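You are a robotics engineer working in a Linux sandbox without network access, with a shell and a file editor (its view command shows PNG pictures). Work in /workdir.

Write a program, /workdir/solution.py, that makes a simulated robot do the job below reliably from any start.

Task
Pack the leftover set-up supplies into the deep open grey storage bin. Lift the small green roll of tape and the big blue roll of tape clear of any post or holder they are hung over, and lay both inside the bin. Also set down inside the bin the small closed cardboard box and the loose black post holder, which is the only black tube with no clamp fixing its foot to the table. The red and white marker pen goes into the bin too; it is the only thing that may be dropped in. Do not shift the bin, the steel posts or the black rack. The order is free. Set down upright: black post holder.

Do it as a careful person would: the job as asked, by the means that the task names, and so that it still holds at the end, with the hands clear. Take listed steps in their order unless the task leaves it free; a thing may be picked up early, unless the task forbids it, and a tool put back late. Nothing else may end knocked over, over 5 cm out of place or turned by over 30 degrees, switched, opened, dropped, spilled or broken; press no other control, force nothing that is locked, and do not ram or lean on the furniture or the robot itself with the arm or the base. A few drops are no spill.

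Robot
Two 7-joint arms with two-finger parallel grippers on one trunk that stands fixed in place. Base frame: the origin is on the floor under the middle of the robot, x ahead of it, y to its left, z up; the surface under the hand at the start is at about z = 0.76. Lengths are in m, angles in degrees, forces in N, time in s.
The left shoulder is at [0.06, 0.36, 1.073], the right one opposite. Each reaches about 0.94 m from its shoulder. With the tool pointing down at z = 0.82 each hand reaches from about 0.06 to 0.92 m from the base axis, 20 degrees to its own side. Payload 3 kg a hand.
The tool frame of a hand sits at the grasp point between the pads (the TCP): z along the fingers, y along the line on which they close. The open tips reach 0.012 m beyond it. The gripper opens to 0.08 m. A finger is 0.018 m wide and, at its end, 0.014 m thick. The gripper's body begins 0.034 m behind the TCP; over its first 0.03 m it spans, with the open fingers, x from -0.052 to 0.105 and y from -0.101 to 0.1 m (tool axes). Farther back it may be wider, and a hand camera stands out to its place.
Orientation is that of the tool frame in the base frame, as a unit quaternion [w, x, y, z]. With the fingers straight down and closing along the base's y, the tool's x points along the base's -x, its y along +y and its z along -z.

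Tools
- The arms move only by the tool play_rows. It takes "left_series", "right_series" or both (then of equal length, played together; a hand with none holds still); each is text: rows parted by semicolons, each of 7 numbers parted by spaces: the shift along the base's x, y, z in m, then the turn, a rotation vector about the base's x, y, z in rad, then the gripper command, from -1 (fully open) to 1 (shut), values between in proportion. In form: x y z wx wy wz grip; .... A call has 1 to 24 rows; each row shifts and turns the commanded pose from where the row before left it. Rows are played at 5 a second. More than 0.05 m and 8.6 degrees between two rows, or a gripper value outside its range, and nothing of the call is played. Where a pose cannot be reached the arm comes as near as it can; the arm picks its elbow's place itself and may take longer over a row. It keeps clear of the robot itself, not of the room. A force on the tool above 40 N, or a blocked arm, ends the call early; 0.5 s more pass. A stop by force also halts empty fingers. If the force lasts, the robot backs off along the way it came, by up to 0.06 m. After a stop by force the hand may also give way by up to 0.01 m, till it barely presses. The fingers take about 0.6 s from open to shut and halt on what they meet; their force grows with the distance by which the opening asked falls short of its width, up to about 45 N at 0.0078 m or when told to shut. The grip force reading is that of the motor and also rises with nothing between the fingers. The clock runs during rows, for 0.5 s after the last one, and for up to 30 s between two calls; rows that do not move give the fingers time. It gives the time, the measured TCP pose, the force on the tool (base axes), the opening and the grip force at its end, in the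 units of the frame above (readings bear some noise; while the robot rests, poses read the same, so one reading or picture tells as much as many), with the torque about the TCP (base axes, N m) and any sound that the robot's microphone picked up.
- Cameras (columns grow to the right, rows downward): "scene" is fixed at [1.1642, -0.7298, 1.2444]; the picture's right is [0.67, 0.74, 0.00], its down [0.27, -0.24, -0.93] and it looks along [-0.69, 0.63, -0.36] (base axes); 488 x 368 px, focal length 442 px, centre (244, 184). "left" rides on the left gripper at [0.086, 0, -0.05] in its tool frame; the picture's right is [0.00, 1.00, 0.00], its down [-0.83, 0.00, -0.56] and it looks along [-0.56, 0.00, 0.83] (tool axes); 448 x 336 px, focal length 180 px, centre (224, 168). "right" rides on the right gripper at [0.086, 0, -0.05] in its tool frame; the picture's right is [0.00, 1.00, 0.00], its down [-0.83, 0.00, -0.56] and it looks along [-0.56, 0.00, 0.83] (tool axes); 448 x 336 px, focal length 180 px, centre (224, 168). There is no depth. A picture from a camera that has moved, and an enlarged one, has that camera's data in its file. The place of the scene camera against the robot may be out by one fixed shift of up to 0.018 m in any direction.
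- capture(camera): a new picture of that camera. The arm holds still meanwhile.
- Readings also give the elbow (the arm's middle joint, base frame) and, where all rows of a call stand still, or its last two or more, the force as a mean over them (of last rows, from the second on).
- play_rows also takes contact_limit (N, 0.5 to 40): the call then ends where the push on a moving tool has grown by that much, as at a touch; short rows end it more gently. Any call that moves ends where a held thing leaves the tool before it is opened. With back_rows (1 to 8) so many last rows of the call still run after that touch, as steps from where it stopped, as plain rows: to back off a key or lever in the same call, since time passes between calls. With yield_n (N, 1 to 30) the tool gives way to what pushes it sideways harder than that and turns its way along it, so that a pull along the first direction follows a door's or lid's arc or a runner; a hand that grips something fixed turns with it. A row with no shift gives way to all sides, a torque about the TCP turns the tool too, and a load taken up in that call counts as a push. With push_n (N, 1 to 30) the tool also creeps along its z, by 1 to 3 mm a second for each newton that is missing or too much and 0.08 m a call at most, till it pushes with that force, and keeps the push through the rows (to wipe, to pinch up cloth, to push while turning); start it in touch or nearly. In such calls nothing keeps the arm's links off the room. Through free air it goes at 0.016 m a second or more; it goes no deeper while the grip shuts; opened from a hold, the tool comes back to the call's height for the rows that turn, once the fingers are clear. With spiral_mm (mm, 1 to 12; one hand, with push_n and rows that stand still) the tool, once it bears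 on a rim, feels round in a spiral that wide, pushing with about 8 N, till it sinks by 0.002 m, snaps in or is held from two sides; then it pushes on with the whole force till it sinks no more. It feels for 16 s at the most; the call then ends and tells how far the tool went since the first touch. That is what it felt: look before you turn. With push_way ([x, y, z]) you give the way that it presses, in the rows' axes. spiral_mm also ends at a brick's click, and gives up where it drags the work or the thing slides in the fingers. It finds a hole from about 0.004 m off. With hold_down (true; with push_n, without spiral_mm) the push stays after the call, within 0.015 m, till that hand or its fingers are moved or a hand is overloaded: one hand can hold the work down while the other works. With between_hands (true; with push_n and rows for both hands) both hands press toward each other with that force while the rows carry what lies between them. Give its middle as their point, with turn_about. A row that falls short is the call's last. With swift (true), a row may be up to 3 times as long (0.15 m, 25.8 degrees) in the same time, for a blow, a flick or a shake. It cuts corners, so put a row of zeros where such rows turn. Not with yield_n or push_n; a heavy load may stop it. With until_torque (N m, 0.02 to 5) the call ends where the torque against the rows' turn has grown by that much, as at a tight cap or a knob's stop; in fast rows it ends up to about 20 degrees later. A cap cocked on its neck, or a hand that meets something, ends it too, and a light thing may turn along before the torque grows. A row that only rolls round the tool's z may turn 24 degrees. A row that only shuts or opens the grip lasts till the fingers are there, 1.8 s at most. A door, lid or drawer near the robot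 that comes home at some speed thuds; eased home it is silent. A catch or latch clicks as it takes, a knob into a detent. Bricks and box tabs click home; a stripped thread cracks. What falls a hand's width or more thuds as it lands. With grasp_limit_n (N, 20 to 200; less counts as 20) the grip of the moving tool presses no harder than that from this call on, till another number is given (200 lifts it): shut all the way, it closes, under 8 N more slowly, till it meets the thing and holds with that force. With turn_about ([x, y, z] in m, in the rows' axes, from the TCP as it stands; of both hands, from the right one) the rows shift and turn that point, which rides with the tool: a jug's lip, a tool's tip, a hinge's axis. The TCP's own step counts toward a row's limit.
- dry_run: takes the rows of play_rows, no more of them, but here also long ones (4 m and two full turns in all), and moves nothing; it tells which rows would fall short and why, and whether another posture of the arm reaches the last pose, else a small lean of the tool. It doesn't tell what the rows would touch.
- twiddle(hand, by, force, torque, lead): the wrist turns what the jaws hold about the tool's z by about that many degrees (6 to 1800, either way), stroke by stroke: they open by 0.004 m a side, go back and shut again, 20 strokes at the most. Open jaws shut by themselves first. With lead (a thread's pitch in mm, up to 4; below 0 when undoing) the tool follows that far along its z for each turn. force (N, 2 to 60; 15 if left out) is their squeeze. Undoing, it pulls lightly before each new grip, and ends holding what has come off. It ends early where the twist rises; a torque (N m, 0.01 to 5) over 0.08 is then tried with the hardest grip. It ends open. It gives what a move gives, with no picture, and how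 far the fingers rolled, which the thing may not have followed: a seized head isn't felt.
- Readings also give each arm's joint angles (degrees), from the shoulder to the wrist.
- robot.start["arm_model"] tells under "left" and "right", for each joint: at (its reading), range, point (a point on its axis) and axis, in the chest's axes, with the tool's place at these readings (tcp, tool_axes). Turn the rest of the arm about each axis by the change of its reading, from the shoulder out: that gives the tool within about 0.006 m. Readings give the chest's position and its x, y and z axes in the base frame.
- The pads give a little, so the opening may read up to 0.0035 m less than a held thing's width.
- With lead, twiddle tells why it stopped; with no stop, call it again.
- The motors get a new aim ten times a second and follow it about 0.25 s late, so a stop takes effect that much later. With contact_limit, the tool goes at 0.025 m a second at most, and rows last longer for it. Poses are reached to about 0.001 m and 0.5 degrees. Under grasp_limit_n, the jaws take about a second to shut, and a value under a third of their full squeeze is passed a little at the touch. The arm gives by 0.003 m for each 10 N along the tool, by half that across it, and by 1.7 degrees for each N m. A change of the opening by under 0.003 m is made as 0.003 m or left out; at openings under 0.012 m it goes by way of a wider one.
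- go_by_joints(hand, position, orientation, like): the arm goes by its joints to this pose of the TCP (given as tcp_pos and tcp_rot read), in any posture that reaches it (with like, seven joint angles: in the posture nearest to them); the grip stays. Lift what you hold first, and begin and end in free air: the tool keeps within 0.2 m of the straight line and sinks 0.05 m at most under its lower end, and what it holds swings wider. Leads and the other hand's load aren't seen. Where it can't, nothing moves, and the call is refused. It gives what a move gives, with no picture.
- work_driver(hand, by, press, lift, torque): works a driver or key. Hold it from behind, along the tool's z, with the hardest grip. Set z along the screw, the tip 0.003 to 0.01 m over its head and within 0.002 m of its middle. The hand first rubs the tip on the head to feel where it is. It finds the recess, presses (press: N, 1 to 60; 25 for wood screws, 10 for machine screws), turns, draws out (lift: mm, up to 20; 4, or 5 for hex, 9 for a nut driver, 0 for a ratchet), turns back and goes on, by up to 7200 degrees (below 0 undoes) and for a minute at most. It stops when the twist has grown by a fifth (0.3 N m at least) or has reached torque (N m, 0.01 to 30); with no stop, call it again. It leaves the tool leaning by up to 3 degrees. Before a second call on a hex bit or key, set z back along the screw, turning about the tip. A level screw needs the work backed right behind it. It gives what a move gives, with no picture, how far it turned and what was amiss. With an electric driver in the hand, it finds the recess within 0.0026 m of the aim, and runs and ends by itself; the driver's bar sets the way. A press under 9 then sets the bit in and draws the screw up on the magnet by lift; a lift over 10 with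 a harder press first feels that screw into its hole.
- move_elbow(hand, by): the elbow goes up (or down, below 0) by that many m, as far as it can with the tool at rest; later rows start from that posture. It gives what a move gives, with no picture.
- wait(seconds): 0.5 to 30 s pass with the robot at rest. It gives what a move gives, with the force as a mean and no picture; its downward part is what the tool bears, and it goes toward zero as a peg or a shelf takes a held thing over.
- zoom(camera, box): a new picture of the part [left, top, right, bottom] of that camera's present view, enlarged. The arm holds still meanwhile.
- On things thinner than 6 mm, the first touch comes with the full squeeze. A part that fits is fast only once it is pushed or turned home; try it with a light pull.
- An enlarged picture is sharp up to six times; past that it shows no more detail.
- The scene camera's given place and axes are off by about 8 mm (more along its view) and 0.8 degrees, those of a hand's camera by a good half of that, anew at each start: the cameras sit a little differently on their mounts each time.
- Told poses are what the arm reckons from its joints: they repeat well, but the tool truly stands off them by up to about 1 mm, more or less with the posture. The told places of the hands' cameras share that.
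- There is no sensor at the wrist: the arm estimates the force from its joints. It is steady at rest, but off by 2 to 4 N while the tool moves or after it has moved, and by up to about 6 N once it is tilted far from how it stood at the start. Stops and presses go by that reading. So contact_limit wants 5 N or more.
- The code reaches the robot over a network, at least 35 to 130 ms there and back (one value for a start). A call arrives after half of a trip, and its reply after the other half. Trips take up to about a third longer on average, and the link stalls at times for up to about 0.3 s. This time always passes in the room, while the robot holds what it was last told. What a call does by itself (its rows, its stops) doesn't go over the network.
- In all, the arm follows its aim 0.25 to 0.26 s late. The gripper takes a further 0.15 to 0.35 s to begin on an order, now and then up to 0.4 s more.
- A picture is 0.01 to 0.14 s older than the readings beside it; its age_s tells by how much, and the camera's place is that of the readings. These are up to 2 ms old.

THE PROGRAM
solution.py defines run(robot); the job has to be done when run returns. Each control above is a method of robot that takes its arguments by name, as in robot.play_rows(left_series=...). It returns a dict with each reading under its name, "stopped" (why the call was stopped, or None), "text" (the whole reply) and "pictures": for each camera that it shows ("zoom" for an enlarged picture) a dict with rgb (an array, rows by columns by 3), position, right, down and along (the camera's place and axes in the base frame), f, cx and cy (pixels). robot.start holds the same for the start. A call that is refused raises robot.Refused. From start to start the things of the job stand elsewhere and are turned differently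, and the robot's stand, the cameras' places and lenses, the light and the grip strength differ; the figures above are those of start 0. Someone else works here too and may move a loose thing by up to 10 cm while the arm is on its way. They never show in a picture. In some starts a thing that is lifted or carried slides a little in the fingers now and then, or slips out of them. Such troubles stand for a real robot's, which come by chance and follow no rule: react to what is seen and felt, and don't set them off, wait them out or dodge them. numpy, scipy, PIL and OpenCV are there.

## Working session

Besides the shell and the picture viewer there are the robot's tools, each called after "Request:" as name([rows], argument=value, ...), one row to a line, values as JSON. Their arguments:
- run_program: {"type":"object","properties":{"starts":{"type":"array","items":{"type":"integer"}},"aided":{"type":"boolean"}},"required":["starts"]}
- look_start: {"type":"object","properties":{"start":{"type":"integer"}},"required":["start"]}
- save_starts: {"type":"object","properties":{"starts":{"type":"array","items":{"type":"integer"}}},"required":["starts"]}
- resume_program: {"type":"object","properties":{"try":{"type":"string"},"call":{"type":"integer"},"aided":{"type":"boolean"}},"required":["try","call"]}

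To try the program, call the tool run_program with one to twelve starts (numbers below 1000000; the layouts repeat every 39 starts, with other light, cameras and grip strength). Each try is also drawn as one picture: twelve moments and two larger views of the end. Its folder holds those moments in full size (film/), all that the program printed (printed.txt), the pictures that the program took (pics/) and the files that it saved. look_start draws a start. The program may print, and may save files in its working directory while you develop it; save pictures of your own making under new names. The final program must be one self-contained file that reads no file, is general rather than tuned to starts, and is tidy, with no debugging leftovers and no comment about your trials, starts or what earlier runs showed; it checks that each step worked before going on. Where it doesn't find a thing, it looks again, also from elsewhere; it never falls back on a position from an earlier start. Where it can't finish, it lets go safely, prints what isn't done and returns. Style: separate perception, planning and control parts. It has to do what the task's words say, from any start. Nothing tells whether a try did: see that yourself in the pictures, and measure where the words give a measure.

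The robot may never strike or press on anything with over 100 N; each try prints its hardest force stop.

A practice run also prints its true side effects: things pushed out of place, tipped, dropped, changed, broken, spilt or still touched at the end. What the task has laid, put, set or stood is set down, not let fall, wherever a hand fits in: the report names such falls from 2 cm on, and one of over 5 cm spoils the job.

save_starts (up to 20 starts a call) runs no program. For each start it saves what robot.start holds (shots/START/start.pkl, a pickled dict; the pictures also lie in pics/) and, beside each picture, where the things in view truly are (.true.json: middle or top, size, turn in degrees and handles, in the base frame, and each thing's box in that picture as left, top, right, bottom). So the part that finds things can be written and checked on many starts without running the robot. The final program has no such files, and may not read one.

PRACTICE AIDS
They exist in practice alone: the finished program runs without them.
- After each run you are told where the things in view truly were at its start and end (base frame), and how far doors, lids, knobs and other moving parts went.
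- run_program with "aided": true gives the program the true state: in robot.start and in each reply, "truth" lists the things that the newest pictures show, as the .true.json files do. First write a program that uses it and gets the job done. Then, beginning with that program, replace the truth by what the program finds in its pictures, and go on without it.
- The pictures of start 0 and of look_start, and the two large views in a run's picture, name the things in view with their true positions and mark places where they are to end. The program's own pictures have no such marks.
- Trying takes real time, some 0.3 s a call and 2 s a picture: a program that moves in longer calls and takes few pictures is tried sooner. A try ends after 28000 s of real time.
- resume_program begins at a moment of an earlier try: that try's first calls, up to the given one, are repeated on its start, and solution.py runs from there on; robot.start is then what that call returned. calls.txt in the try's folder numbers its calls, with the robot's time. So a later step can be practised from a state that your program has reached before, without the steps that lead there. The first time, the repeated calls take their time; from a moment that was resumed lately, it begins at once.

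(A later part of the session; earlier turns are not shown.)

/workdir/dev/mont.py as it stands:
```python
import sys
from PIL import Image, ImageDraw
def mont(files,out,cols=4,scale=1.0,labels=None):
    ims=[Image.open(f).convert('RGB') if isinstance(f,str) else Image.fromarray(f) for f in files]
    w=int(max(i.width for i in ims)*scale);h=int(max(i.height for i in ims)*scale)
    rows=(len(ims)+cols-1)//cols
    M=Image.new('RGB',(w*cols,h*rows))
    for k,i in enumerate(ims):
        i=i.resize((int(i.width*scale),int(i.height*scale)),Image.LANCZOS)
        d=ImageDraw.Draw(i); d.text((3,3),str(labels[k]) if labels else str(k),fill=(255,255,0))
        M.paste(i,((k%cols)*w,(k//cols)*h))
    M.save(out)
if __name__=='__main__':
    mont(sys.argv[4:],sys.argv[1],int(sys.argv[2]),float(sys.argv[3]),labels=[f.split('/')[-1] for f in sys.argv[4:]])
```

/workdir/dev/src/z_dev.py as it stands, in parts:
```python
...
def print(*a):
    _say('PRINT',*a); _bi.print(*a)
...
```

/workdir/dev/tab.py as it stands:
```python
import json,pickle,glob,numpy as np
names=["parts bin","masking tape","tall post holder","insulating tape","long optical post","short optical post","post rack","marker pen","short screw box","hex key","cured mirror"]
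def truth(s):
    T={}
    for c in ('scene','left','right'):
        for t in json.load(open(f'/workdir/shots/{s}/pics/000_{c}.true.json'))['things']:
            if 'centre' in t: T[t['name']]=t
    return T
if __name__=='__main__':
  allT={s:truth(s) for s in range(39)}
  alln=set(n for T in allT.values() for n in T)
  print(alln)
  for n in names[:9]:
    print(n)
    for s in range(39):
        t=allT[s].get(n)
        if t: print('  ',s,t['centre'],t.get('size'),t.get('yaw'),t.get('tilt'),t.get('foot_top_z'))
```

```bash
cd /workdir/dev; cat src/h_arm.py src/i_job.py
```

```text
# ======================================================================================
# Control: one arm and what it holds
# ======================================================================================

PARK = {"left": frame((0.36, 0.36, 0.6), aim(0)), "right": frame((0.36, -0.22, 0.6), aim(0))}


class Setback(Exception):
    """A step did not work out."""


class Arm:
    def __init__(self, robot, hand):
        self.robot, self.hand, self.reading = robot, hand, robot.start
        self.kinematics = Kinematics(robot.start, hand)
        self.opening, self.mounting = OPEN, np.zeros(6)

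    @property
    def pose(self):
        rotation = Rotation.from_quat(np.roll(self.reading[self.hand + "_tcp_rot"], -1)).as_matrix()
        return frame(self.reading[self.hand + "_tcp_pos"] - TABLE, rotation)

    @property
    def gap(self):
        return self.reading[self.hand + "_finger_gap"]

    def view(self, reply=None):
        picture = (reply or self.robot.capture(camera=self.hand))["pictures"][self.hand]
        return View(picture, self.pose, self.gap).mount(self.mounting)

    def play(self, steps, **options):
        """Play shifts and turns; tells whether all of them were played."""
        rows = np.c_[steps, np.full(len(steps), np.clip(1 - 2 * self.opening / OPEN, -1, 1))]
        for part in np.array_split(rows, (len(rows) + 23) // 24):
            series = ";".join(" ".join(f"{value:.6f}" for value in row) for row in part)
            self.reading = self.robot.play_rows(**{self.hand + "_series": series}, **options)
            if self.reading["stopped"]:
                return False
        return True

    def steps_to(self, goal, step):
        twist = twist_to(goal, self.pose)
        count = int(max(norm(twist[:3]) / step, np.degrees(norm(twist[3:])) / 6)) + 1
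        return np.tile(twist / count, (count, 1))

    def move(self, goal, step=0.03, **options):
        """Go straight to a pose."""
        if not self.play(self.steps_to(goal, step), **options):
            raise Setback(self.reading["stopped"])

    def feel(self, goal, force=6):
        """Go slowly to a pose and stop at a touch; tells whether there was none."""
        return self.play(self.steps_to(goal, 0.005), contact_limit=force)

    def rise(self):
        """Go straight up, slowly at first, until the hand is above everything on the table."""
        climb = CRUISE - self.pose[2, 3]
        if climb > 0.1:
            self.move(shifted(self.pose, 0.03 * UP), 0.006)
        if climb > 0.005:
            self.move(at_height(self.pose, CRUISE), 0.02)

    def travel(self, goal):
        """Go to a pose above everything on the table."""
        if norm(twist_to(goal, self.pose) * (1, 1, 0, 0.1, 0.1, 0.1)) < 0.015 and self.pose[2, 3] > ABOVE_ALL:
            return self.move(goal)
        self.rise()
        for waypoint in self.kinematics.route(self.pose, goal):
            try:
                self.reading = self.robot.go_by_joints(
                    hand=self.hand, position=list(waypoint[:3, 3] + TABLE), like=list(self.kinematics.joints(waypoint)),
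                    orientation=list(np.roll(Rotation.from_matrix(waypoint[:3, :3]).as_quat(), 1)))
            except self.robot.Refused:
                self.move(waypoint)
            if self.reading["stopped"]:
                raise Setback(self.reading["stopped"])
        if apart(self.pose, goal) > 0.01:
            raise Setback("the hand fell short")

    def park(self):
        if apart(self.pose, PARK[self.hand]) > 0.02:
            self.travel(PARK[self.hand])

    def open(self, opening):
        if opening != self.opening:
            self.opening = opening
            self.play(np.zeros((1, 6)))

    def shut(self, force):
        self.opening = 0.0
        self.play(np.zeros((3, 6)), grasp_limit_n=force)

    def holds(self):
        """Whether something is between the shut fingers, once these have had time to close."""
        if self.opening > 0:
            return False
        self.reading = self.robot.wait(seconds=1.5 if self.reading["stopped"] else 0.5)
        return self.gap > 0.008


class Load:
    """A thing between an arm's fingers. held is its pose in the tool's axes, and taken_at
    the tool's pose when it was picked up."""

    def __init__(self, arm, shape, pose):
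        self.arm, self.shape, self.taken_at, self.held = arm, shape, arm.pose, inverse(arm.pose) @ pose

    @property
    def pose(self):
        return self.arm.pose @ self.held

    def look(self):
        """See how it lies in the hand now; tells whether it could be made out."""
        if not self.arm.holds():
            raise Setback("it has slipped out of the fingers")
        seen = in_hand(self.shape, self.arm.view(), self.held)
        if seen is not None:
            self.held = seen if apart(seen, self.held) > 0.005 else nudged(self.held, twist_to(seen, self.held) / 2)
        return seen is not None

    def hover(self, tool):
        """The pose over this one at which the thing just clears everything."""
        return shifted(tool, UP * max(ABOVE_ALL - carry(tool @ self.held, self.shape.corners)[:, 2].min(), 0))

    def release(self):
        self.arm.open(min(self.arm.gap + RELEASE, OPEN))
        self.arm.rise()


# ======================================================================================
# Control: the job
# ======================================================================================

SURVEY = {"left": [(0.48, 0.24, 0, 10), (0.5, 0.04, 0, 28), (0.66, 0.06, -80, 25), (0.68, 0.26, -160, 25),
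                   (0.64, 0.46, -80, 12), (0.48, 0.46, -10, 28)],
          "right": [(0.48, -0.06, 0, 10), (0.66, -0.08, 80, 25), (0.76, -0.26, 160, 20), (0.66, -0.3, 90, 32),
                    (0.6, -0.28, 10, 28)]}
SQUEEZE = {BOX: 25}
ATTEMPTS = 6


@contextmanager
def attempt(subject):
    """Report a setback and go on."""
    try:
        yield
    except Setback as reason:
        print(f"{subject}: {reason}")


class Job:
    def __init__(self, robot):
        self.robot, self.scene = robot, Scene()
        self.arms = {hand: Arm(robot, hand) for hand in SIDE}
        self.planner = Planner(self.scene, {hand: arm.kinematics for hand, arm in self.arms.items()})

    def run(self):
        self.survey()
        self.scene.doubts[BIN] = self.scene.poses.get(BIN, frame(PARK["right"][:3, 3]))[:3, 3]
        for shape in 2 * SUPPLIES:
            self.pack(shape)
        for hand, arm in self.arms.items():
            with attempt(f"{hand} arm"):
                arm.park()
        left_over = [shape.name for shape in SUPPLIES if not self.scene.packed(shape)]
        print("Not done: " + ", ".join(left_over) if left_over else "Everything is in the bin.")

    def use(self, hand):
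        """The arm to work with, once the other one is out of its way."""
        for other, arm in self.arms.items():
            if other != hand:
                arm.park()
        return self.arms[hand]

    def survey(self):
        views = {hand: [arm.view(self.robot.start)] for hand, arm in self.arms.items()}
        with attempt("survey"):
            if self.arms["left"].pose[1, 3] < 0.15:
                self.arms["left"].park()
        for hand, arm in self.arms.items():
            for x, y, yaw, tilt in SURVEY[hand]:
                with attempt("survey"):
                    self.use(hand).travel(frame((x, y, 0.28), aim(yaw, tilt)))
                    views[hand].append(arm.view())
            arm.mounting = calibrate(views[hand])
            self.arms["right"].kinematics.set_table_edge(table_edge(views["left"]))
        self.scene.survey(views["left"] + views["right"])

    def look_round(self, point, hand=None):
        """Views of a point from three sides."""
        arm = self.use(hand or ("left" if point[1] > -0.02 else "right"))
        arm.rise()
        arm.open(OPEN)
        views = []
        for tool in self.planner.views(arm.hand, point, arm.pose):
            arm.travel(tool)
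            views.append(arm.view())
        return views

    def locate(self, shape):
        """Look for a thing where it should be, then all over the table; tells whether it was found."""
        scene = self.scene
        first = scene.doubts.setdefault(shape, scene.poses.get(shape, PARK["left"])[:3, 3])
        sweep = vec(*grid(scene.clutter.edge + np.array([0.12, 0.32]), [-0.5, -0.2, 0.1, 0.4], 0))
        for point in [first, *sweep[np.argsort(norm(sweep - first))]]:
            views = self.look_round(point * (1, 1, 0))
            if not (views and scene.update(shape, views, point)):
                continue
            scene.note_clutter(views)
            spot = scene.poses[shape][:3, 3]
            if norm((spot - point)[:2]) > 0.05:
                views = self.look_round(spot * (1, 1, 0))
                if not (views and scene.update(shape, views, spot)):
                    continue
                scene.note_clutter(views)
            return True
        return False

    def pack(self, shape):
        scene, drags = self.scene, 2 if shape is BOX else 0
        for _ in range(ATTEMPTS):
            with attempt(shape.name):
                if scene.packed(shape) or BIN in scene.doubts and not self.locate(BIN):
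                    return
                if not self.locate(shape) or scene.packed(shape):
                    return
                pick = self.planner.pick(shape)
                if pick.cramped and drags > 0 and self.drag(shape):
                    drags -= 1
                elif pick.hand is None:
                    return
                else:
                    self.deliver(self.pick_up(shape, pick))

    def approach(self, arm, shape, tool):
        """Come down on a thing, looking on the way whether it is still there."""
        arm.travel(at_height(tool, CRUISE))
        arm.move(at_height(tool, max(ABOVE_ALL, tool[2, 3] + 0.05) + 0.02))
        for height in (0.035, 0.0):
            free = arm.feel(shifted(tool, height * UP))
            found = self.scene.confirm(shape, [arm.view()])
            shift = (found.pose - self.scene.poses[shape])[:3, 3] * (1, 1, 0)
            if found.match < GOOD_MATCH[shape] or norm(shift) > 0.005:
                raise Setback("it is no longer where it was")
            if not free:
                self.planner.failures.append(tool)
                raise Setback("the hand met something on its way down")
        arm.move(shifted(tool, shift / 2))

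    def drag(self, shape):
        """Draw a thing out of a tight spot; tells whether there was a way to."""
        drag = self.planner.drag(shape)
        if drag.hand is None:
            return False
        arm = self.use(drag.hand)
        arm.open(DRAG_GAP)
        self.approach(arm, shape, drag.tool)
        self.scene.doubts[shape] = self.scene.poses[shape][:3, 3] + drag.shift
        arm.move(arm.pose, push_n=6, push_way=[0, 0, -1])
        arm.move(shifted(arm.pose, drag.shift), 0.005, push_n=6, push_way=[0, 0, -1])
        return True

    def pick_up(self, shape, pick):
        scene, arm = self.scene, self.use(pick.hand)
        arm.open(opening_for(pick.width))
        self.approach(arm, shape, pick.tool)
        arm.shut(SQUEEZE.get(shape, 200))
        if abs(arm.gap - pick.width) > 0.005:
            arm.open(opening_for(pick.width))
            self.planner.failures.append(pick.tool)
            raise Setback("the fingers did not close on it")
        return Load(arm, shape, scene.poses[shape])

    def lift(self, load):
        """Lift it straight off whatever it hangs over."""
        scene, arm = self.scene, load.arm
        unhook = np.zeros(3)
        if scene.hung(load.shape):
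            unhook = 0.003 * unit((scene.poses[POST] - load.pose)[:3, 3] * (1, 1, 0))
        del scene.poses[load.shape]
        for shift in (unhook + 0.006 * UP, 0.075 * UP):
            if not arm.feel(shifted(arm.pose, shift), 10):
                raise Setback(arm.reading["stopped"])
        arm.rise()

    def deliver(self, load):
        """Set a thing down in the bin; failing that, on the table for a new grip, or where it came from."""
        for step in (self.into_bin, self.onto_table, self.put_back):
            with attempt(load.shape.name):
                step(load)
                return
            self.scene.doubts[load.shape] = load.pose[:3, 3]
            if not load.arm.holds():
                return
        load.release()

    def into_bin(self, load):
        self.lift(load)
        if not load.look():
            raise Setback("it cannot be made out between the fingers")
        self.set_down(load, Placing.in_bin)
        middle = (self.scene.poses[load.shape] + self.scene.poses[BIN])[:3, 3] / 2
        self.scene.settle(load.shape, self.look_round(middle * (1, 1, 0), load.arm.hand))

    def onto_table(self, load):
        self.set_down(load, partial(Placing.on_table, edge=self.scene.clutter.edge))

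    def put_back(self, load):
        if norm((load.arm.pose - load.taken_at)[:2, 3]) > 0.01:
            load.arm.travel(at_height(load.taken_at, CRUISE))
        load.arm.feel(load.taken_at)
        self.scene.doubts[load.shape] = load.pose[:3, 3]
        load.release()

    def set_down(self, load, choose):
        """Lower a thing to the place that choose picks, and let go once it is seen to be there."""
        arm, shape = load.arm, load.shape
        for slack in (0.003, 0.003, 0.004, 0.005, 0.006):
            place = choose(self.planner.placing(arm.hand, shape, load.pose, arm.pose, arm.gap))
            if place.cost > REGRIP_COST:
                break
            planned = place.tool @ load.held
            arm.travel(at_height(place.tool, CRUISE))
            arm.move(load.hover(place.tool))
            load.look()
            if apart(place.tool @ load.held, planned) > slack:
                continue
            arm.feel(shifted(place.tool, -0.003 * UP * (shape is HOLDER)))
            load.look()
            if apart(load.pose, planned) < 2 * slack:
                self.scene.poses[shape], self.scene.doubts[shape] = place.rest, place.rest[:3, 3]
                return load.release()
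            self.planner.failures.append(place.tool)
            arm.rise()
        raise Setback("it cannot be set down there as it is held")


def run(robot):
    Job(robot).run()
```

```bash
cd /workdir/dev; cat src/z_dev.py lib.py k5.py q3.py; ls ../runs | tail -20
```

```text
# ---- dev logging ----
import pickle as _pk, time as _tm, traceback as _tb, builtins as _bi
_NAMES={'parts bin':BIN,'masking tape':BLUE,'insulating tape':GREEN,'short screw box':BOX,'tall post holder':HOLDER,'marker pen':MARKER}
_LOG=[]; _TRUE={}; _LINES=[]; _VIEWS=[]; _NOW=[0,0]
def _say(*a):
    _LINES.append('[%3d %3.0fs %3.0fc] '%(_NOW[1],_NOW[0],_tm.process_time())+' '.join(str(x) for x in a))
def print(*a):
    _say('PRINT',*a); _bi.print(*a)
class _Spy:
    def __init__(s,r): s.r=r; s.start=r.start; s.Refused=r.Refused
    def __getattr__(s,n):
        def call(**k):
            _NOW[1]+=1
            try: o=getattr(s.r,n)(**k)
            except s.Refused as e: _say('REFUSED',n,e); raise
            _NOW[0]=o.get('time_s',_NOW[0])
            for t in o.get('truth') or []:
                if 'centre' in t and t['name'] in _NAMES: _TRUE[_NAMES[t['name']].name]=t
            if o.get('stopped'): _say('STOP',n,o['stopped'][:110],o.get('left_force' if 'left_series' in k or k.get('hand')=='left' else 'right_force'))
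            for w in ('leant','thud','sound'):
                if w in o.get('text',''): i=o['text'].index(w); _say('TEXT',o['text'][max(0,i-20):i+60].replace('\n',' '))
            return o
        return call
def _r(x,n=1): return np.round(np.asarray(x,float),n).tolist()
def _err(shape,pose):
    t=_TRUE.get(shape.name)
    if t is None: return ''
    c=carry(pose,np.array([[0.0055,0,0] if shape is HOLDER else [0,0,0.0625] if shape is BIN else [0,0,0]]))[0]+TABLE
    y=wrap(heading(pose[:3,2 if shape is MARKER else 0])-t['yaw']-90*(shape is HOLDER),180 if shape is BOX else 360)
    return 'err %s %s tilt %.0f/%s'%(_r((c-t['centre'])*1000),'' if shape in(BLUE,GREEN) else 'yaw %.1f'%y,90-slant(pose[:3,2]) if shape is MARKER else slant(pose[:3,2]),t['tilt'])
def _wrap(owner,name,after):
    f=owner[name] if isinstance(owner,dict) else getattr(owner,name)
    def g(*a,**k):
        o=f(*a,**k); after(o,*a,**k); return o
    owner.__setitem__(name,g) if isinstance(owner,dict) else setattr(owner,name,g)
def _view(v,arm,reply=None):
    v.n=len(_VIEWS); _VIEWS.append(dict(hand=arm.hand,rgb=v.rgb.astype(np.uint8),told=v.told,f=v.focal,c=v.centre,tool=v.tool,gap=v.gap,truth=dict(_TRUE),call=_NOW[1]))
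_wrap(Arm,'view',_view)
def _ev(kind,shape,views,**k): _LOG.append(dict(kind=kind,shape=shape.name,views=[v.n for v in views],poses={s.name:p for s,p in _JOB[0].scene.poses.items()},**k))
_wrap(Finder,'search',lambda o,f,s,*a:_say('   search',s.name,'%.2f'%o.match,_r(o.pose[:3,3],3),_err(s,o.pose)))
_wrap(Scene,'seek',lambda o,sc,s,views,around:(_say('   SEEK',s.name,[v.n for v in views],'%.2f'%o.match,_r(o.pose[:3,3],3),_err(s,o.pose)),_ev('seek',s,views,found=o.pose,match=o.match,around=around)))
_wrap(Scene,'confirm',lambda o,sc,s,views:(_say('   confirm',s.name,[v.n for v in views],'%.2f'%o.match,_err(s,o.pose)),_ev('confirm',s,views,found=o.pose,match=o.match)))
_M=[0]
_wrap(Finder,'hunt',lambda o,*a:_M.__setitem__(0,o.match))
_wrap(Scene,'settle',lambda o,sc,s,views,*a:(_say('SETTLED',s.name,[v.n for v in views],'%.2f'%_M[0],_r((inverse(sc.poses[BIN])@sc.poses[s])[:3,3],3),_err(s,sc.poses[s]),'doubts',[d.name for d in sc.doubts]),_ev('settled',s,views)))
_G=globals()
def _ih(o,s,v,held):
    if o is None: _say('   in_hand',s.name,v.n,'NONE %.2f'%_M[0],'gap',v.gap)
    else: _say('   in_hand',s.name,v.n,'%.2f'%_M[0],'moved',_r((o-held)[:3,3]*1000),_r(np.degrees(twist_to(o,held)[3:]),0),'gap',v.gap,_err(s,v.tool@o))
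    _ev('in_hand',s,[v],held=held,found=o,match=_M[0])
_wrap(_G,'in_hand',_ih)
_wrap(Planner,'pick',lambda o,p,s:(_say('PICK',s.name,o.hand,'%.1f'%o.cost,'cramped' if o.cramped else '',*(() if o.hand is None else (_r(o.tool[:3,3],3),_r(angles_of(o.tool),0)))),_ev('pick',s,[],clutter=p.scene.clutter.heights().astype(np.float16))))
_wrap(Planner,'drag',lambda o,p,s:_say('DRAG',s.name,o.hand,'%.1f'%o.cost,*(() if o.hand is None else (_r(o.tool[:3,3],3),_r(angles_of(o.tool),0),_r(o.shift,3)))))
_sd=Job.set_down
def _set_down(job,load,choose):
    def ch(P):
        o=choose(P); B=inverse(job.scene.poses[BIN])
        _say('PLACE',load.shape.name,'%.1f'%o.cost,*(() if o.tool is None else ('tool',_r((B@o.tool)[:3,3],3),_r(angles_of(B@o.tool),0),'rest',_r((B@o.rest)[:3,3],3),'fall %.0f'%(1000*(o.tool@load.held-o.rest)[2,3]))))
        _ev('place',load.shape,[],held=load.held,tool=load.arm.pose,gap=load.arm.gap,hand=load.arm.hand,place=o.tool)
        return o
    return _sd(job,load,ch)
Job.set_down=_set_down
def _feel(o,arm,goal,*a):
    if not o: _say('   TOUCH off',_r((arm.pose-goal)[:3,3]*1000),'F',arm.reading[arm.hand+'_force'],'gap',arm.gap)
_wrap(Arm,'feel',_feel)
_wrap(Arm,'shut',lambda o,arm,f:_say('   shut',arm.gap,arm.reading[arm.hand+'_gripper_force']))
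_JOB=[]
def run(robot):
    _JOB.append(Job(_Spy(robot)))
    try: _JOB[0].run()
    except Exception: _say(_tb.format_exc()); _bi.print('CRASH',_tb.format_exc()[-400:])
    _say('end')
    open('log.txt','w').write('\n'.join(_LINES)+'\n')
    _pk.dump(dict(views=_VIEWS,events=_LOG,mount={h:a.mounting for h,a in _JOB[0].arms.items()},start={k:v for k,v in robot.start.items() if k not in('pictures','truth')}),open('log.pkl','wb'))
import sys,pickle,glob,time,os
sys.path.insert(0,'/workdir/dev')
for f in sorted(glob.glob('/workdir/dev/src/[a-i]_*.py')): exec(compile(open(f).read(),f,'exec'))
from mont import mont
def survey(d,cal=True):
    L,T=pickle.load(open(d+'/log.pkl','rb')); V={h:[View(p,t,g) for hh,p,g,t in L if hh==h] for h in SIDE}
    if cal:
        cf=d+'/cal.pkl'
        if not os.path.exists(cf): pickle.dump({h:calibrate(V[h]) for h in V},open(cf,'wb'))
        c=pickle.load(open(cf,'rb'))
        for h in V:
            for v in V[h]: v.mount(c[h])
    return V,T
SURV=[d for d in sorted(glob.glob('/workdir/runs/01[13]_*')) if os.path.exists(d+'/log.pkl')]
NAMES={'parts bin':BIN,'masking tape':BLUE,'insulating tape':GREEN,'short screw box':BOX,'tall post holder':HOLDER,'marker pen':MARKER}
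def tpose(n,t):
    c=np.array(t['centre'])-TABLE; y=t['yaw']; s=NAMES[n]
    if s is BIN: return frame((*c[:2],0),turned(y))
    if s is HOLDER: return frame(c-turned(y+90)@[0.0055,0,0],turned(y+90))
    if s is MARKER: return frame(c,turned(y,0,90))
    if s is GREEN: return frame(c,turned(0,-t['tilt']))
    return frame(c,turned(y))
AREA=(CELLS[...,0]>0.38)&(CELLS[...,0]<0.92)&(abs(CELLS[...,1])<0.68)
def perr(s,p,tp):
    d=(p-tp)[:3,3]*1000; ax=2 if s in(MARKER,GREEN,BLUE) else 0
    a=wrap(heading(p[:3,ax])-heading(tp[:3,ax]),180 if s is BOX else 360) if s not in(GREEN,BLUE) else np.degrees(np.arccos(min(1,abs(p[:3,2]@tp[:3,2]))))
    return np.r_[d,a]
def draw(v,items,sc=1.0,gam=0.7):
    im=cv2.resize((255*(v.rgb/255)**gam).astype(np.uint8),None,fx=sc,fy=sc,interpolation=cv2.INTER_CUBIC)
    for k,(s,p) in enumerate(items):
        for u in v.project(carry(p,s.edges(p,v.eye)[:,0])):
            if abs(u).max()<3000: cv2.circle(im,tuple(np.int32((u+.5)*sc)),0 if sc<1.3 else 1,[(255,255,0),(255,0,255),(0,255,0),(255,0,0),(0,255,255),(255,128,0)][k%6],-1)
    return im

def hmap(H,x0=0.3,x1=1.0,y0=-0.75,y1=0.75,top=0.2):
    i0,j0=cell_of(np.array([x0,y0])); i1,j1=cell_of(np.array([x1,y1]))
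    im=cv2.applyColorMap(np.uint8(np.clip(H[i0:i1,j0:j1]/top,0,1)*255),cv2.COLORMAP_TURBO)[...,::-1].copy(); im[H[i0:i1,j0:j1]==0]=0
    return im[::-1,::-1].copy()
SH={s.name:s for s in (*NAMES.values(),POST)}
class Run:
    def __init__(s,d):
        d=d if d.startswith('/') else glob.glob('/workdir/runs/'+d)[-1]
        s.d=d; s.L=pickle.load(open(d+'/log.pkl','rb')); s.ev=s.L['events']; s.K={h:Kinematics(s.L['start'],h) for h in SIDE}
    def view(s,n):
        v=s.L['views'][n]; t=v['told']
        V=View(dict(rgb=v['rgb'],position=t[:3,3]+TABLE,right=t[:3,0],down=t[:3,1],along=t[:3,2],f=v['f'],cx=v['c'][0]+.5,cy=v['c'][1]+.5),v['tool'],v['gap']).mount(s.L['mount'][v['hand']]); V.n=n; V.truth=v['truth']; return V
    def events(s,kind,shape=None): return [e for e in s.ev if e['kind']==kind and shape in(None,SH[e['shape']])]
    def scene(s,e):
        S=Scene(); S.poses={SH[k]:p for k,p in e['poses'].items()}
        c=[x for x in s.ev[:[id(x) for x in s.ev].index(id(e))+1] if 'clutter' in x]
        S.clutter.known=c[-1]['clutter'].astype(np.float32) if c else np.zeros(CELLS.shape[:2],np.float32); return S
def crop(v,items,c,half,sc=3):
    im=draw(v,items,sc); x,y=np.int32((v.project(c[None])[0]+.5)*sc); h=int(half*sc); im=np.pad(im,((h,h),(h,h),(0,0))); x,y=np.clip(x,0,im.shape[1]-2*h),np.clip(y,0,im.shape[0]-2*h); return im[y:y+2*h,x:x+2*h]
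from lib import *
R=Run('015_start25'); K=R.K['right']; K.set_table_edge(0.36); P=Planner(Scene(),R.K)
print(K.model['axis'].round(2),K.points.round(3),K.model['at'])
def links(K,q):
    turns=unit(K.model['axis'])*np.radians(q-K.model['at'])[:,None]; L=[np.eye(4)]
    for p,r in zip(K.points,Rotation.from_rotvec(turns).as_matrix()): L.append(L[-1]@frame(p-r@p,r))
    return np.array([carry(L[i],K.points[i:i+1])[0] for i in range(7)]),np.array([L[i][:3,:3]@K.model['axis'][i] for i in range(7)])
def show(a,b):
    for w in K.route(a,b):
        q=K.joints(w); p,ax=links(K,q); ps=K.posture(w)
        print('  ',w[:3,3].round(2),angles_of(w).round(),'q',q.round(),'room %.3f'%ps.room,'elbow',p[3].round(2),ax[3].round(2),'wrist',p[5].round(2),ax[5].round(2))
v=R.view(56); print('park from',v.tool[:3,3]); show(v.tool,PARK['right'])
t=P.views('right',np.array([0.516,-0.233,0]),PARK['right']); print('views'); a=PARK['right']
for b in t: show(a,b); a=b; print()
from lib import *
from tab import truth
R=Run('014_start10'); H0=R.events('pick')[-1]['clutter'].astype(np.float32); b0=np.array([0.62,0.183])
for s in map(int,sys.argv[1:]) if len(sys.argv)>1 else range(39):
    T=truth(s); st=pickle.load(open(f'/workdir/shots/{s}/start.pkl','rb')); K={h:Kinematics(st,h) for h in SIDE}
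    S=Scene(); S.poses={NAMES[n]:tpose(n,t) for n,t in T.items() if n in NAMES}; S.note_post()
    b=S.poses[BLUE][:2,3]; K['right'].set_table_edge(b[0]-0.16); S.clutter.edge=b[0]-0.16
    S.clutter.known=ndimage.shift(H0,np.rint((b-b0)/CELL),order=0,mode='nearest')
    P=Planner(S,K); B=inverse(S.poses[BIN]); o='%2d'%s; t0=time.time()
    for sh in SUPPLIES:
        if sh not in S.poses: o+=' | ?'; continue
        pk=P.pick(sh)
        if pk.hand is None: o+=' | NOGRIP'; S.poses.pop(sh); continue
        pl=P.placing(pk.hand,sh,S.poses[sh],pk.tool,pk.width).in_bin()
        if pl.tool is None: o+=' | %s NOPLACE'%pk.hand[0]; S.poses.pop(sh); continue
        fall=(pl.tool@inverse(pk.tool)@S.poses[sh]-pl.rest)[2,3]
        o+=' | %s%s %4.1f+%4.1f %3.0f,%3.0f f%2.0f'%(pk.hand[0],'k' if pk.width==0.039 else ' ',pk.cost-pl.cost,pl.cost,*((B@pl.rest)[:2,3]*1000),fall*1000)
        S.poses[sh]=pl.rest
    print(o,'%.0fs'%(time.time()-t0),flush=True)
011_start72
011_start77
012_start64
013_start16
013_start19
013_start20
013_start22
013_start25
013_start29
013_start3
013_start31
013_start33
013_start34
013_start38
013_start4
014_start10
014_start16
015_start10
015_start25
015_start3
```

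```bash
cd /workdir; grep -v "   search" runs/015_start25/log.txt | cut -c1-200 | tail -60; sed -n 245,275p runs/015_start25/calls.txt | cut -c1-260
```

```text
[258 412s  62c] PRINT box: stopped (right hand): the arm was blocked (forearm on something outside); the commanded pose is now the measured one
[259 414s  62c] STOP go_by_joints stopped (right hand): the arm was blocked (forearm on something outside); the commanded pose is now the measur [-0.1, 0.1, -2.2]
[259 414s  62c] TEXT ] the right forearm leant on something, up to 42 N chest position: [0.0, -0.0002
[259 414s  62c] PRINT box: stopped (right hand): the arm was blocked (forearm on something outside); the commanded pose is now the measured one
[271 430s  62c]    confirm marker pen [59, 60, 61] 1.13 err [0.6, 0.2, -0.2] yaw 0.3 tilt 0/0
[271 430s  65c] PICK marker pen left 4.1  [0.567, 0.459, 0.014] [-74.0, -0.0, 0.0]
[276 443s  65c]    confirm marker pen [62] 1.17 err [1.2, -0.5, -0.2] yaw 0.4 tilt 0/0
[278 446s  65c]    confirm marker pen [63] 1.16 err [1.6, -0.1, -0.2] yaw 0.5 tilt 0/0
[280 448s  65c]    shut 0.0156 37.8
[286 457s  65c]    in_hand marker pen 64 1.04 moved [-0.8, 0.1, -0.8] [0.0, -0.0, -0.0] gap 0.0156 err [0.9, -0.3, 0.6] yaw 0.5 tilt 1/0
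[286 457s  66c] PLACE marker pen 2.9 tool [-0.0, 0.039, 0.094] [75.0, 0.0, 0.0] rest [0.0, 0.039, 0.04] fall 50
[292 466s  66c]    in_hand marker pen 65 0.90 moved [1.6, 1.0, -1.2] [-1.0, 1.0, 0.0] gap 0.0156 err [1.7, -1.5, 1.2] yaw 0.0 tilt 1/0
[295 470s  66c]    in_hand marker pen 66 0.99 moved [-0.3, -0.3, 0.3] [-1.0, -0.0, 1.0] gap 0.0156 err [0.3, -0.8, 0.9] yaw -1.4 tilt 0/0
[307 486s  68c]    confirm bin [67, 68, 69] 1.36 err [-0.7, -1.7, 0.5] yaw 0.4 tilt 0/0
[307 486s  68c]    confirm green tape [67, 68, 69] 0.61 err [-0.1, -0.6, 3.0]  tilt 1/0
[307 486s  69c]    confirm post holder [67, 68, 69] 1.13 err [-0.2, 1.2, -0.2] yaw -11.0 tilt 1/0
[307 486s  69c]    confirm blue tape [67, 68, 69] 1.08 err [-0.4, -0.8, 0.8]  tilt 0/0
[307 486s  69c] SETTLED marker pen [67, 68, 69] 1.22 [-0.001, 0.038, 0.037] err [0.8, -1.7, -0.6] yaw -0.4 tilt 0/0 doubts ['box', 'green tape']
[315 497s  70c]    confirm green tape [70, 71, 72] 0.62 err [0.1, -0.5, 3.1]  tilt 1/0
[315 497s  81c]    SEEK green tape [70, 71, 72] 0.63 [0.424, -0.011, 0.016] err [-2.2, 6.3, 2.8]  tilt 10/0
[322 518s  82c]    confirm green tape [73, 74, 75] 0.61 err [-0.5, 0.3, 3.2]  tilt 1/0
[322 518s  93c]    SEEK green tape [73, 74, 75] 0.68 [0.424, -0.017, 0.012] err [-1.9, -0.1, -1.3]  tilt 10/0
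[329 539s  93c] TEXT ] the right forearm leant on something, up to 18 N chest position: [-0.0004, -0.
[330 540s  93c] TEXT ] the right forearm leant on something, up to 9 N chest position: [-0.0001, -0.0
[339 550s  94c]    confirm green tape [76, 77, 78] 0.55 err [-1.1, -0.1, 1.6]  tilt 1/0
[339 550s 104c]    SEEK green tape [76, 77, 78] 0.58 [0.427, -0.018, 0.03] err [1.4, -0.8, 17.2]  tilt 41/0
[350 577s 105c]    confirm green tape [79, 80, 81] 0.70 err [1.0, -0.2, 3.4]  tilt 3/0
[359 588s 106c]    confirm green tape [82, 83, 84] 0.62 err [-0.2, -0.5, 3.4]  tilt 2/0
[359 588s 117c]    SEEK green tape [82, 83, 84] 0.68 [0.424, -0.011, 0.014] err [-2.4, 6.2, 1.1]  tilt 22/0
[377 620s 117c]    confirm green tape [85, 86, 87] 0.70 err [-0.1, -1.0, 2.7]  tilt 4/0
[395 643s 118c]    confirm green tape [88, 89, 90] 0.62 err [0.0, -0.7, 3.7]  tilt 2/0
[395 643s 129c]    SEEK green tape [88, 89, 90] 0.69 [0.424, -0.012, 0.011] err [-2.1, 5.2, -2.4]  tilt 21/0
[405 667s 129c]    confirm green tape [91, 92, 93] 0.23 err [-0.1, -1.0, 2.5]  tilt 1/0
[405 667s 141c]    SEEK green tape [91, 92, 93] 0.25 [0.668, 0.396, 0.017] err [242.1, 413.5, 3.9]  tilt 28/0
[409 686s 141c] STOP go_by_joints stopped (right hand): the arm was blocked; the commanded pose is now the measured one [1.0, -0.5, 0.0]
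[409 686s 141c] TEXT ] the right forearm leant on something, up to 28 N chest position: [-0.0001, -0.
[409 686s 141c] PRINT green tape: stopped (right hand): the arm was blocked; the commanded pose is now the measured one
[411 690s 141c] STOP go_by_joints stopped (right hand): the arm was blocked (forearm on something outside); the commanded pose is now the measur [1.8, 1.4, -0.2]
[411 690s 141c] TEXT ] the right forearm leant on something, up to 59 N chest position: [0.0, -0.0, 1
[411 690s 141c] PRINT box: stopped (right hand): the arm was blocked (forearm on something outside); the commanded pose is now the measured one
[412 691s 141c] STOP go_by_joints stopped (right hand): the arm was blocked (forearm on something outside); the commanded pose is now the measur [1.3, 0.9, -1.0]
[412 691s 141c] TEXT ] the right forearm leant on something, up to 26 N chest position: [0.0, -0.0, 1
[412 691s 141c] PRINT box: stopped (right hand): the arm was blocked (forearm on something outside); the commanded pose is now the measured one
[413 693s 141c] STOP go_by_joints stopped (right hand): the arm was blocked (forearm on something outside); the commanded pose is now the measur [1.1, -1.1, -1.7]
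[413 693s 141c] TEXT ] the right forearm leant on something, up to 25 N chest position: [0.0, -0.0001
[413 693s 141c] PRINT box: stopped (right hand): the arm was blocked (forearm on something outside); the commanded pose is now the measured one
[414 695s 141c] STOP go_by_joints stopped (right hand): the arm was blocked (forearm on something outside); the commanded pose is now the measur [0.3, 0.9, -0.7]
[414 695s 141c] TEXT ] the right forearm leant on something, up to 23 N chest position: [-0.0001, -0.
[414 695s 141c] PRINT box: stopped (right hand): the arm was blocked (forearm on something outside); the commanded pose is now the measured one
[415 697s 141c] STOP go_by_joints stopped (right hand): the arm was blocked (forearm on something outside); the commanded pose is now the measur [0.2, 0.4, -0.7]
[415 697s 141c] TEXT ] the right forearm leant on something, up to 25 N chest position: [-0.0001, -0.
[415 697s 141c] PRINT box: stopped (right hand): the arm was blocked (forearm on something outside); the commanded pose is now the measured one
[416 698s 141c] STOP go_by_joints stopped (right hand): the arm was blocked (forearm on something outside); the commanded pose is now the measur [-1.9, 1.6, -0.1]
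[416 698s 141c] TEXT ] the right forearm leant on something, up to 97 N chest position: [-0.0012, 0.0
[416 698s 141c] PRINT box: stopped (right hand): the arm was blocked (forearm on something outside); the commanded pose is now the measured one
[417 699s 141c] STOP go_by_joints stopped (right hand): the arm was blocked (forearm on something outside); the commanded pose is now the measur [1.2, -1.2, 0.3]
[417 699s 141c] TEXT ] the right forearm leant on something, up to 44 N chest position: [0.0, -0.0, 1
[417 699s 141c] PRINT right arm: stopped (right hand): the arm was blocked (forearm on something outside); the commanded pose is now the measured one
[417 699s 141c] PRINT Not done: box
[417 699s 141c] end
245 386.6 s play_rows
246 387.3 s play_rows
247 391.9 s play_rows
248 393.6 s play_rows
249 395.6 s play_rows
250 398.0 s go_by_joints
251 399.4 s go_by_joints
252 400.6 s go_by_joints
253 402.1 s go_by_joints
254 404.4 s go_by_joints
255 406.8 s go_by_joints
256 408.6 s go_by_joints
257 410.3 s go_by_joints
258 412.1 s go_by_joints
259 413.9 s go_by_joints
260 415.5 s go_by_joints
261 417.2 s go_by_joints
262 418.8 s play_rows
263 420.6 s go_by_joints
264 422.2 s go_by_joints
265 422.2 s capture
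266 424.1 s go_by_joints
267 425.8 s go_by_joints
268 425.9 s capture
269 427.9 s go_by_joints
270 430.5 s go_by_joints
271 430.5 s capture
272 434.6 s play_rows
273 436.7 s go_by_joints
274 437.9 s play_rows
275 443.0 s play_rows
```

```bash
cd /workdir/dev; cat > t1.py <<'E'
from lib import *
from tab import truth
for s in range(39):
    T=truth(s); o='%2d'%s
    for n in ('masking tape','insulating tape','short screw box','marker pen','parts bin'):
        t=T.get(n)
        o+=' | '+('     ?     ' if t is None else '%.2f %5.2f'%tuple(t['centre'][:2])+(' %4.0f'%t['yaw'] if n in('parts bin','short screw box') else ''))
    print(o)
E
python t1.py; python k5.py | head -60
```

```text
 0 | 0.57  0.03 | 0.71  0.23 | 0.67 -0.51 -178 | 0.62  0.27 | 0.52 -0.22   83
 1 | 0.52  0.08 | 0.66  0.28 | 0.43 -0.47  137 | 0.54  0.36 | 0.48 -0.17 -162
 2 | 0.67  0.13 | 0.81  0.34 | 0.73 -0.35  152 | 0.56  0.29 | 0.62 -0.08   28
 3 | 0.57  0.03 | 0.71  0.23 | 0.49 -0.40 -174 | 0.62  0.40 | 0.51 -0.25   75
 4 | 0.72  0.08 | 0.86  0.28 | 0.71 -0.36   70 | 0.84  0.42 | 0.65 -0.16  -10
 5 | 0.62  0.13 | 0.76  0.34 | 0.57 -0.39 -169 | 0.57  0.31 | 0.61 -0.14 -175
 6 | 0.62  0.13 | 0.76  0.34 | 0.52 -0.41 -129 | 0.66  0.27 | 0.56 -0.08  -88
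 7 | 0.57  0.18 | 0.71  0.39 | 0.54 -0.36  -90 | 0.43  0.58 | 0.51 -0.04 -112
 8 | 0.57  0.13 | 0.71  0.34 | 0.60 -0.46    6 | 0.43  0.41 | 0.50 -0.15  -77
 9 | 0.62  0.13 | 0.76  0.34 | 0.64 -0.42  -88 | 0.54  0.38 | 0.52 -0.06   -7
10 | 0.62  0.18 | 0.76  0.39 | 0.63 -0.31  -70 | 0.58  0.49 | 0.58 -0.11   17
11 | 0.67  0.08 | 0.81  0.28 | 0.59 -0.34   11 | 0.57  0.42 | 0.60 -0.13  109
12 | 0.67  0.13 | 0.81  0.34 | 0.75 -0.45  133 | 0.64  0.46 | 0.65 -0.13 -173
13 | 0.67  0.13 | 0.81  0.34 | 0.54 -0.39   16 | 0.65  0.46 | 0.61 -0.13 -153
14 | 0.72  0.03 | 0.86  0.23 | 0.61 -0.40  149 | 0.76  0.24 | 0.67 -0.16   79
15 | 0.57  0.03 | 0.71  0.23 | 0.48 -0.55  -79 | 0.48  0.38 | 0.47 -0.17  175
16 | 0.67  0.23 | 0.81  0.43 | 0.52 -0.21  -87 | 0.59  0.39 | 0.59 -0.03  103
17 | 0.62  0.13 | 0.76  0.34 | 0.65 -0.38  173 | 0.65  0.51 | 0.55 -0.19  152
18 | 0.67  0.08 | 0.81  0.28 | 0.53 -0.46   98 | 0.52  0.34 | 0.59 -0.14  106
19 | 0.62  0.03 | 0.76  0.23 | 0.64 -0.46  159 | 0.52  0.18 | 0.55 -0.12   90
20 | 0.57  0.23 | 0.71  0.43 | 0.57 -0.35 -144 | 0.46  0.33 | 0.50  0.01   89
21 | 0.57  0.03 | 0.71  0.23 | 0.52 -0.43  -17 | 0.54  0.26 | 0.49 -0.23  -89
22 | 0.72  0.13 | 0.86  0.34 | 0.64 -0.40 -104 | 0.74  0.36 | 0.64 -0.18  177
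23 | 0.67  0.08 | 0.81  0.28 | 0.55 -0.33  -74 | 0.53  0.39 | 0.59 -0.13   89
24 | 0.72  0.08 | 0.86  0.28 | 0.81 -0.43  -43 | 0.72  0.39 | 0.66 -0.15 -137
25 | 0.52  0.23 | 0.66  0.43 | 0.62 -0.23  -84 | 0.57  0.46 | 0.46 -0.00  125
26 | 0.67  0.13 | 0.81  0.34 | 0.55 -0.33 -152 | 0.56  0.47 | 0.60 -0.11 -174
27 | 0.57  0.03 | 0.71  0.23 | 0.44 -0.49   26 | 0.58  0.37 | 0.50 -0.18   -7
28 | 0.67  0.23 | 0.81  0.43 | 0.70 -0.28  111 | 0.61  0.41 | 0.59 -0.05 -168
29 | 0.72  0.18 | 0.86  0.39 | 0.60 -0.22  -12 | 0.76  0.54 | 0.67  0.02  -84
30 | 0.62  0.13 | 0.76  0.34 | 0.62 -0.41  101 | 0.59  0.36 | 0.59 -0.16  -15
31 | 0.67  0.03 | 0.81  0.23 | 0.75 -0.56  -21 | 0.74  0.39 | 0.57 -0.24 -167
32 | 0.62  0.08 | 0.76  0.28 | 0.68 -0.36  102 | 0.54  0.23 | 0.55 -0.12 -106
33 | 0.57  0.23 | 0.71  0.43 | 0.46 -0.33  -24 | 0.48  0.49 | 0.51 -0.03   31
34 | 0.67  0.08 | 0.81  0.28 | 0.58 -0.39  -26 | 0.55  0.24 | 0.60 -0.18 -166
35 | 0.62  0.13 | 0.76  0.34 | 0.51 -0.28  102 | 0.67  0.29 | 0.55 -0.08  109
36 | 0.52  0.13 | 0.66  0.34 | 0.56 -0.28  -28 | 0.58  0.51 | 0.47 -0.04  -91
37 | 0.62  0.13 | 0.76  0.34 | 0.58 -0.42  125 | 0.48  0.53 | 0.61 -0.16    9
38 | 0.52  0.18 | 0.66  0.39 | 0.57 -0.35 -164 | 0.54  0.37 | 0.46 -0.02 -120
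[[ 0.    0.    1.  ]
 [-0.28  0.96  0.  ]
 [ 0.23  0.07  0.97]
 [-0.28  0.96  0.  ]
 [ 0.9   0.27 -0.33]
 [-0.29  0.96 -0.  ]
 [-0.   -0.   -1.  ]] [[ 0.06  -0.36   0.313]
 [ 0.06  -0.36   0.313]
 [ 0.134 -0.339  0.62 ]
 [ 0.211 -0.316  0.599]
 [ 0.584 -0.205  0.549]
 [ 0.584 -0.205  0.549]
 [ 0.668 -0.18   0.442]] [16.09 14.1   0.47 95.38 -0.14 70.54 16.62]
park from [ 0.6793 -0.2339  0.2301]
   [ 0.65 -0.14  0.26] [165.  16.   0.] q [  35.   12.  -14.  116.  -11.   41. -135.] room 0.030 elbow [ 0.19 -0.29  0.61] [-0.37  0.93 -0.05] wrist [ 0.52 -0.17  0.44] [-0.46  0.86 -0.2 ]
   [ 0.63 -0.11  0.29] [150.  15.   0.] q [  35.    9.   -9.  112.  -14.   51. -115.] room 0.031 elbow [ 0.17 -0.3   0.61] [-0.44  0.9  -0.03] wrist [ 0.51 -0.13  0.48] [-0.54  0.81 -0.23]
   [ 0.6  -0.11  0.32] [135.  13.   0.] q [  35.    6.   -7.  111.  -14.   60. -100.] room 0.023 elbow [ 0.16 -0.3   0.62] [-0.47  0.88 -0.01] wrist [ 0.49 -0.13  0.52] [-0.55  0.8  -0.23]
   [ 0.57 -0.08  0.35] [120.  12.   0.] q [ 35.   5.  -3. 106. -12.  70. -83.] room 0.029 elbow [ 0.15 -0.3   0.62] [-0.53  0.85 -0.  ] wrist [ 0.48 -0.09  0.56] [-0.58  0.79 -0.2 ]
   [ 0.55 -0.08  0.38] [105.  10.   0.] q [ 35.   2.  -2. 105. -10.  77. -69.] room 0.022 elbow [ 0.14 -0.31  0.63] [-0.55  0.84 -0.  ] wrist [ 0.47 -0.09  0.59] [-0.58  0.8  -0.17]
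   [ 0.52 -0.08  0.42] [90.  9.  0.] q [ 35.  -1.  -1. 103.  -7.  83. -54.] room 0.015 elbow [ 0.12 -0.32  0.63] [-0.56  0.83  0.  ] wrist [ 0.45 -0.1   0.63] [-0.58  0.8  -0.13]
   [ 0.47 -0.22  0.48] [60.  6.  0.] q [ 35. -21. -12. 115.  -8.  90. -36.] room 0.046 elbow [ 0.04 -0.4   0.64] [-0.4   0.91  0.07] wrist [ 0.4  -0.24  0.69] [-0.41  0.91 -0.06]
   [ 0.36 -0.22  0.6 ] [-0.  0.  0.] q [ 35. -33.  -6. 107.  -3. 106.  29.] room 0.028 elbow [-0.02 -0.43  0.62] [-0.5   0.86  0.06] wrist [ 0.28 -0.26  0.81] [-0.49  0.87 -0.  ]
views
   [ 0.43 -0.2   0.42] [-40.   9.   0.] q [ 35. -26. -12. 128.   3.  81.  63.] room 0.034 elbow [ 0.02 -0.41  0.63] [-0.4   0.91  0.09] wrist [ 0.38 -0.25  0.63] [-0.39  0.91  0.14]
   [ 0.5  -0.17  0.23] [-80.  18.   0.] q [ 35.  -6. -16. 139.  23.  46.  83.] room -0.011 elbow [ 0.11 -0.35  0.64] [-0.32  0.95  0.03] wrist [ 0.43 -0.24  0.43] [-0.04  0.95  0.31]

   [ 0.49 -0.21  0.23] [-30.  13.   0.] q [ 35.  -6. -19. 136.   9.  58.  41.] room -0.012 elbow [ 0.11 -0.36  0.64] [-0.28  0.96  0.03] wrist [ 0.44 -0.25  0.45] [-0.18  0.97  0.15]
   [ 0.47 -0.25  0.23] [20.  8.  0.] q [ 35. -12. -20. 142.  -5.  57.  -1.] room 0.008 elbow [ 0.09 -0.38  0.64] [-0.27  0.96  0.07] wrist [ 0.41 -0.27  0.45] [-0.33  0.94 -0.  ]

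   [ 0.47 -0.1   0.23] [38.  9.  0.] q [ 35.   0.  -2. 129.  -1.  60.  -4.] room 0.016 elbow [ 0.13 -0.31  0.63] [-0.54  0.84 -0.  ] wrist [ 0.42 -0.12  0.45] [-0.55  0.83 -0.01]
   [ 0.47 -0.09  0.23] [55. 10.  0.] q [ 35.   1.  -1. 128.  -4.  61. -18.] room 0.020 elbow [ 0.13 -0.31  0.63] [-0.56  0.83 -0.  ] wrist [ 0.42 -0.11  0.45] [-0.6   0.8  -0.06]
   [ 0.47 -0.12  0.23] [72. 12.  0.] q [ 35.  -1.  -2. 131.  -9.  59. -35.] room 0.012 elbow [ 0.12 -0.32  0.63] [-0.54  0.84  0.  ] wrist [ 0.42 -0.13  0.45] [-0.62  0.78 -0.12]
   [ 0.47 -0.12  0.23] [90. 13.  0.] q [ 35.  -1.  -1. 132. -13.  58. -48.] room 0.013 elbow [ 0.12 -0.32  0.63] [-0.56  0.83  0.  ] wrist [ 0.41 -0.13  0.44] [-0.66  0.73 -0.17]
   [ 0.48 -0.11  0.23] [108.  14.   0.] q [ 35.  -2.  -0. 134. -17.  54. -62.] room 0.013 elbow [ 0.12 -0.32  0.63] [-0.57  0.82  0.  ] wrist [ 0.4  -0.12  0.44] [-0.7   0.68 -0.22]
   [ 0.48 -0.22  0.23] [160.  18.   0.] q [  35.  -16.  -16.  153.  -30.   32. -116.] room 0.027 elbow [ 0.06 -0.39  0.64] [-0.34  0.94  0.08] wrist [ 0.36 -0.26  0.41] [-0.65  0.71 -0.28]
```

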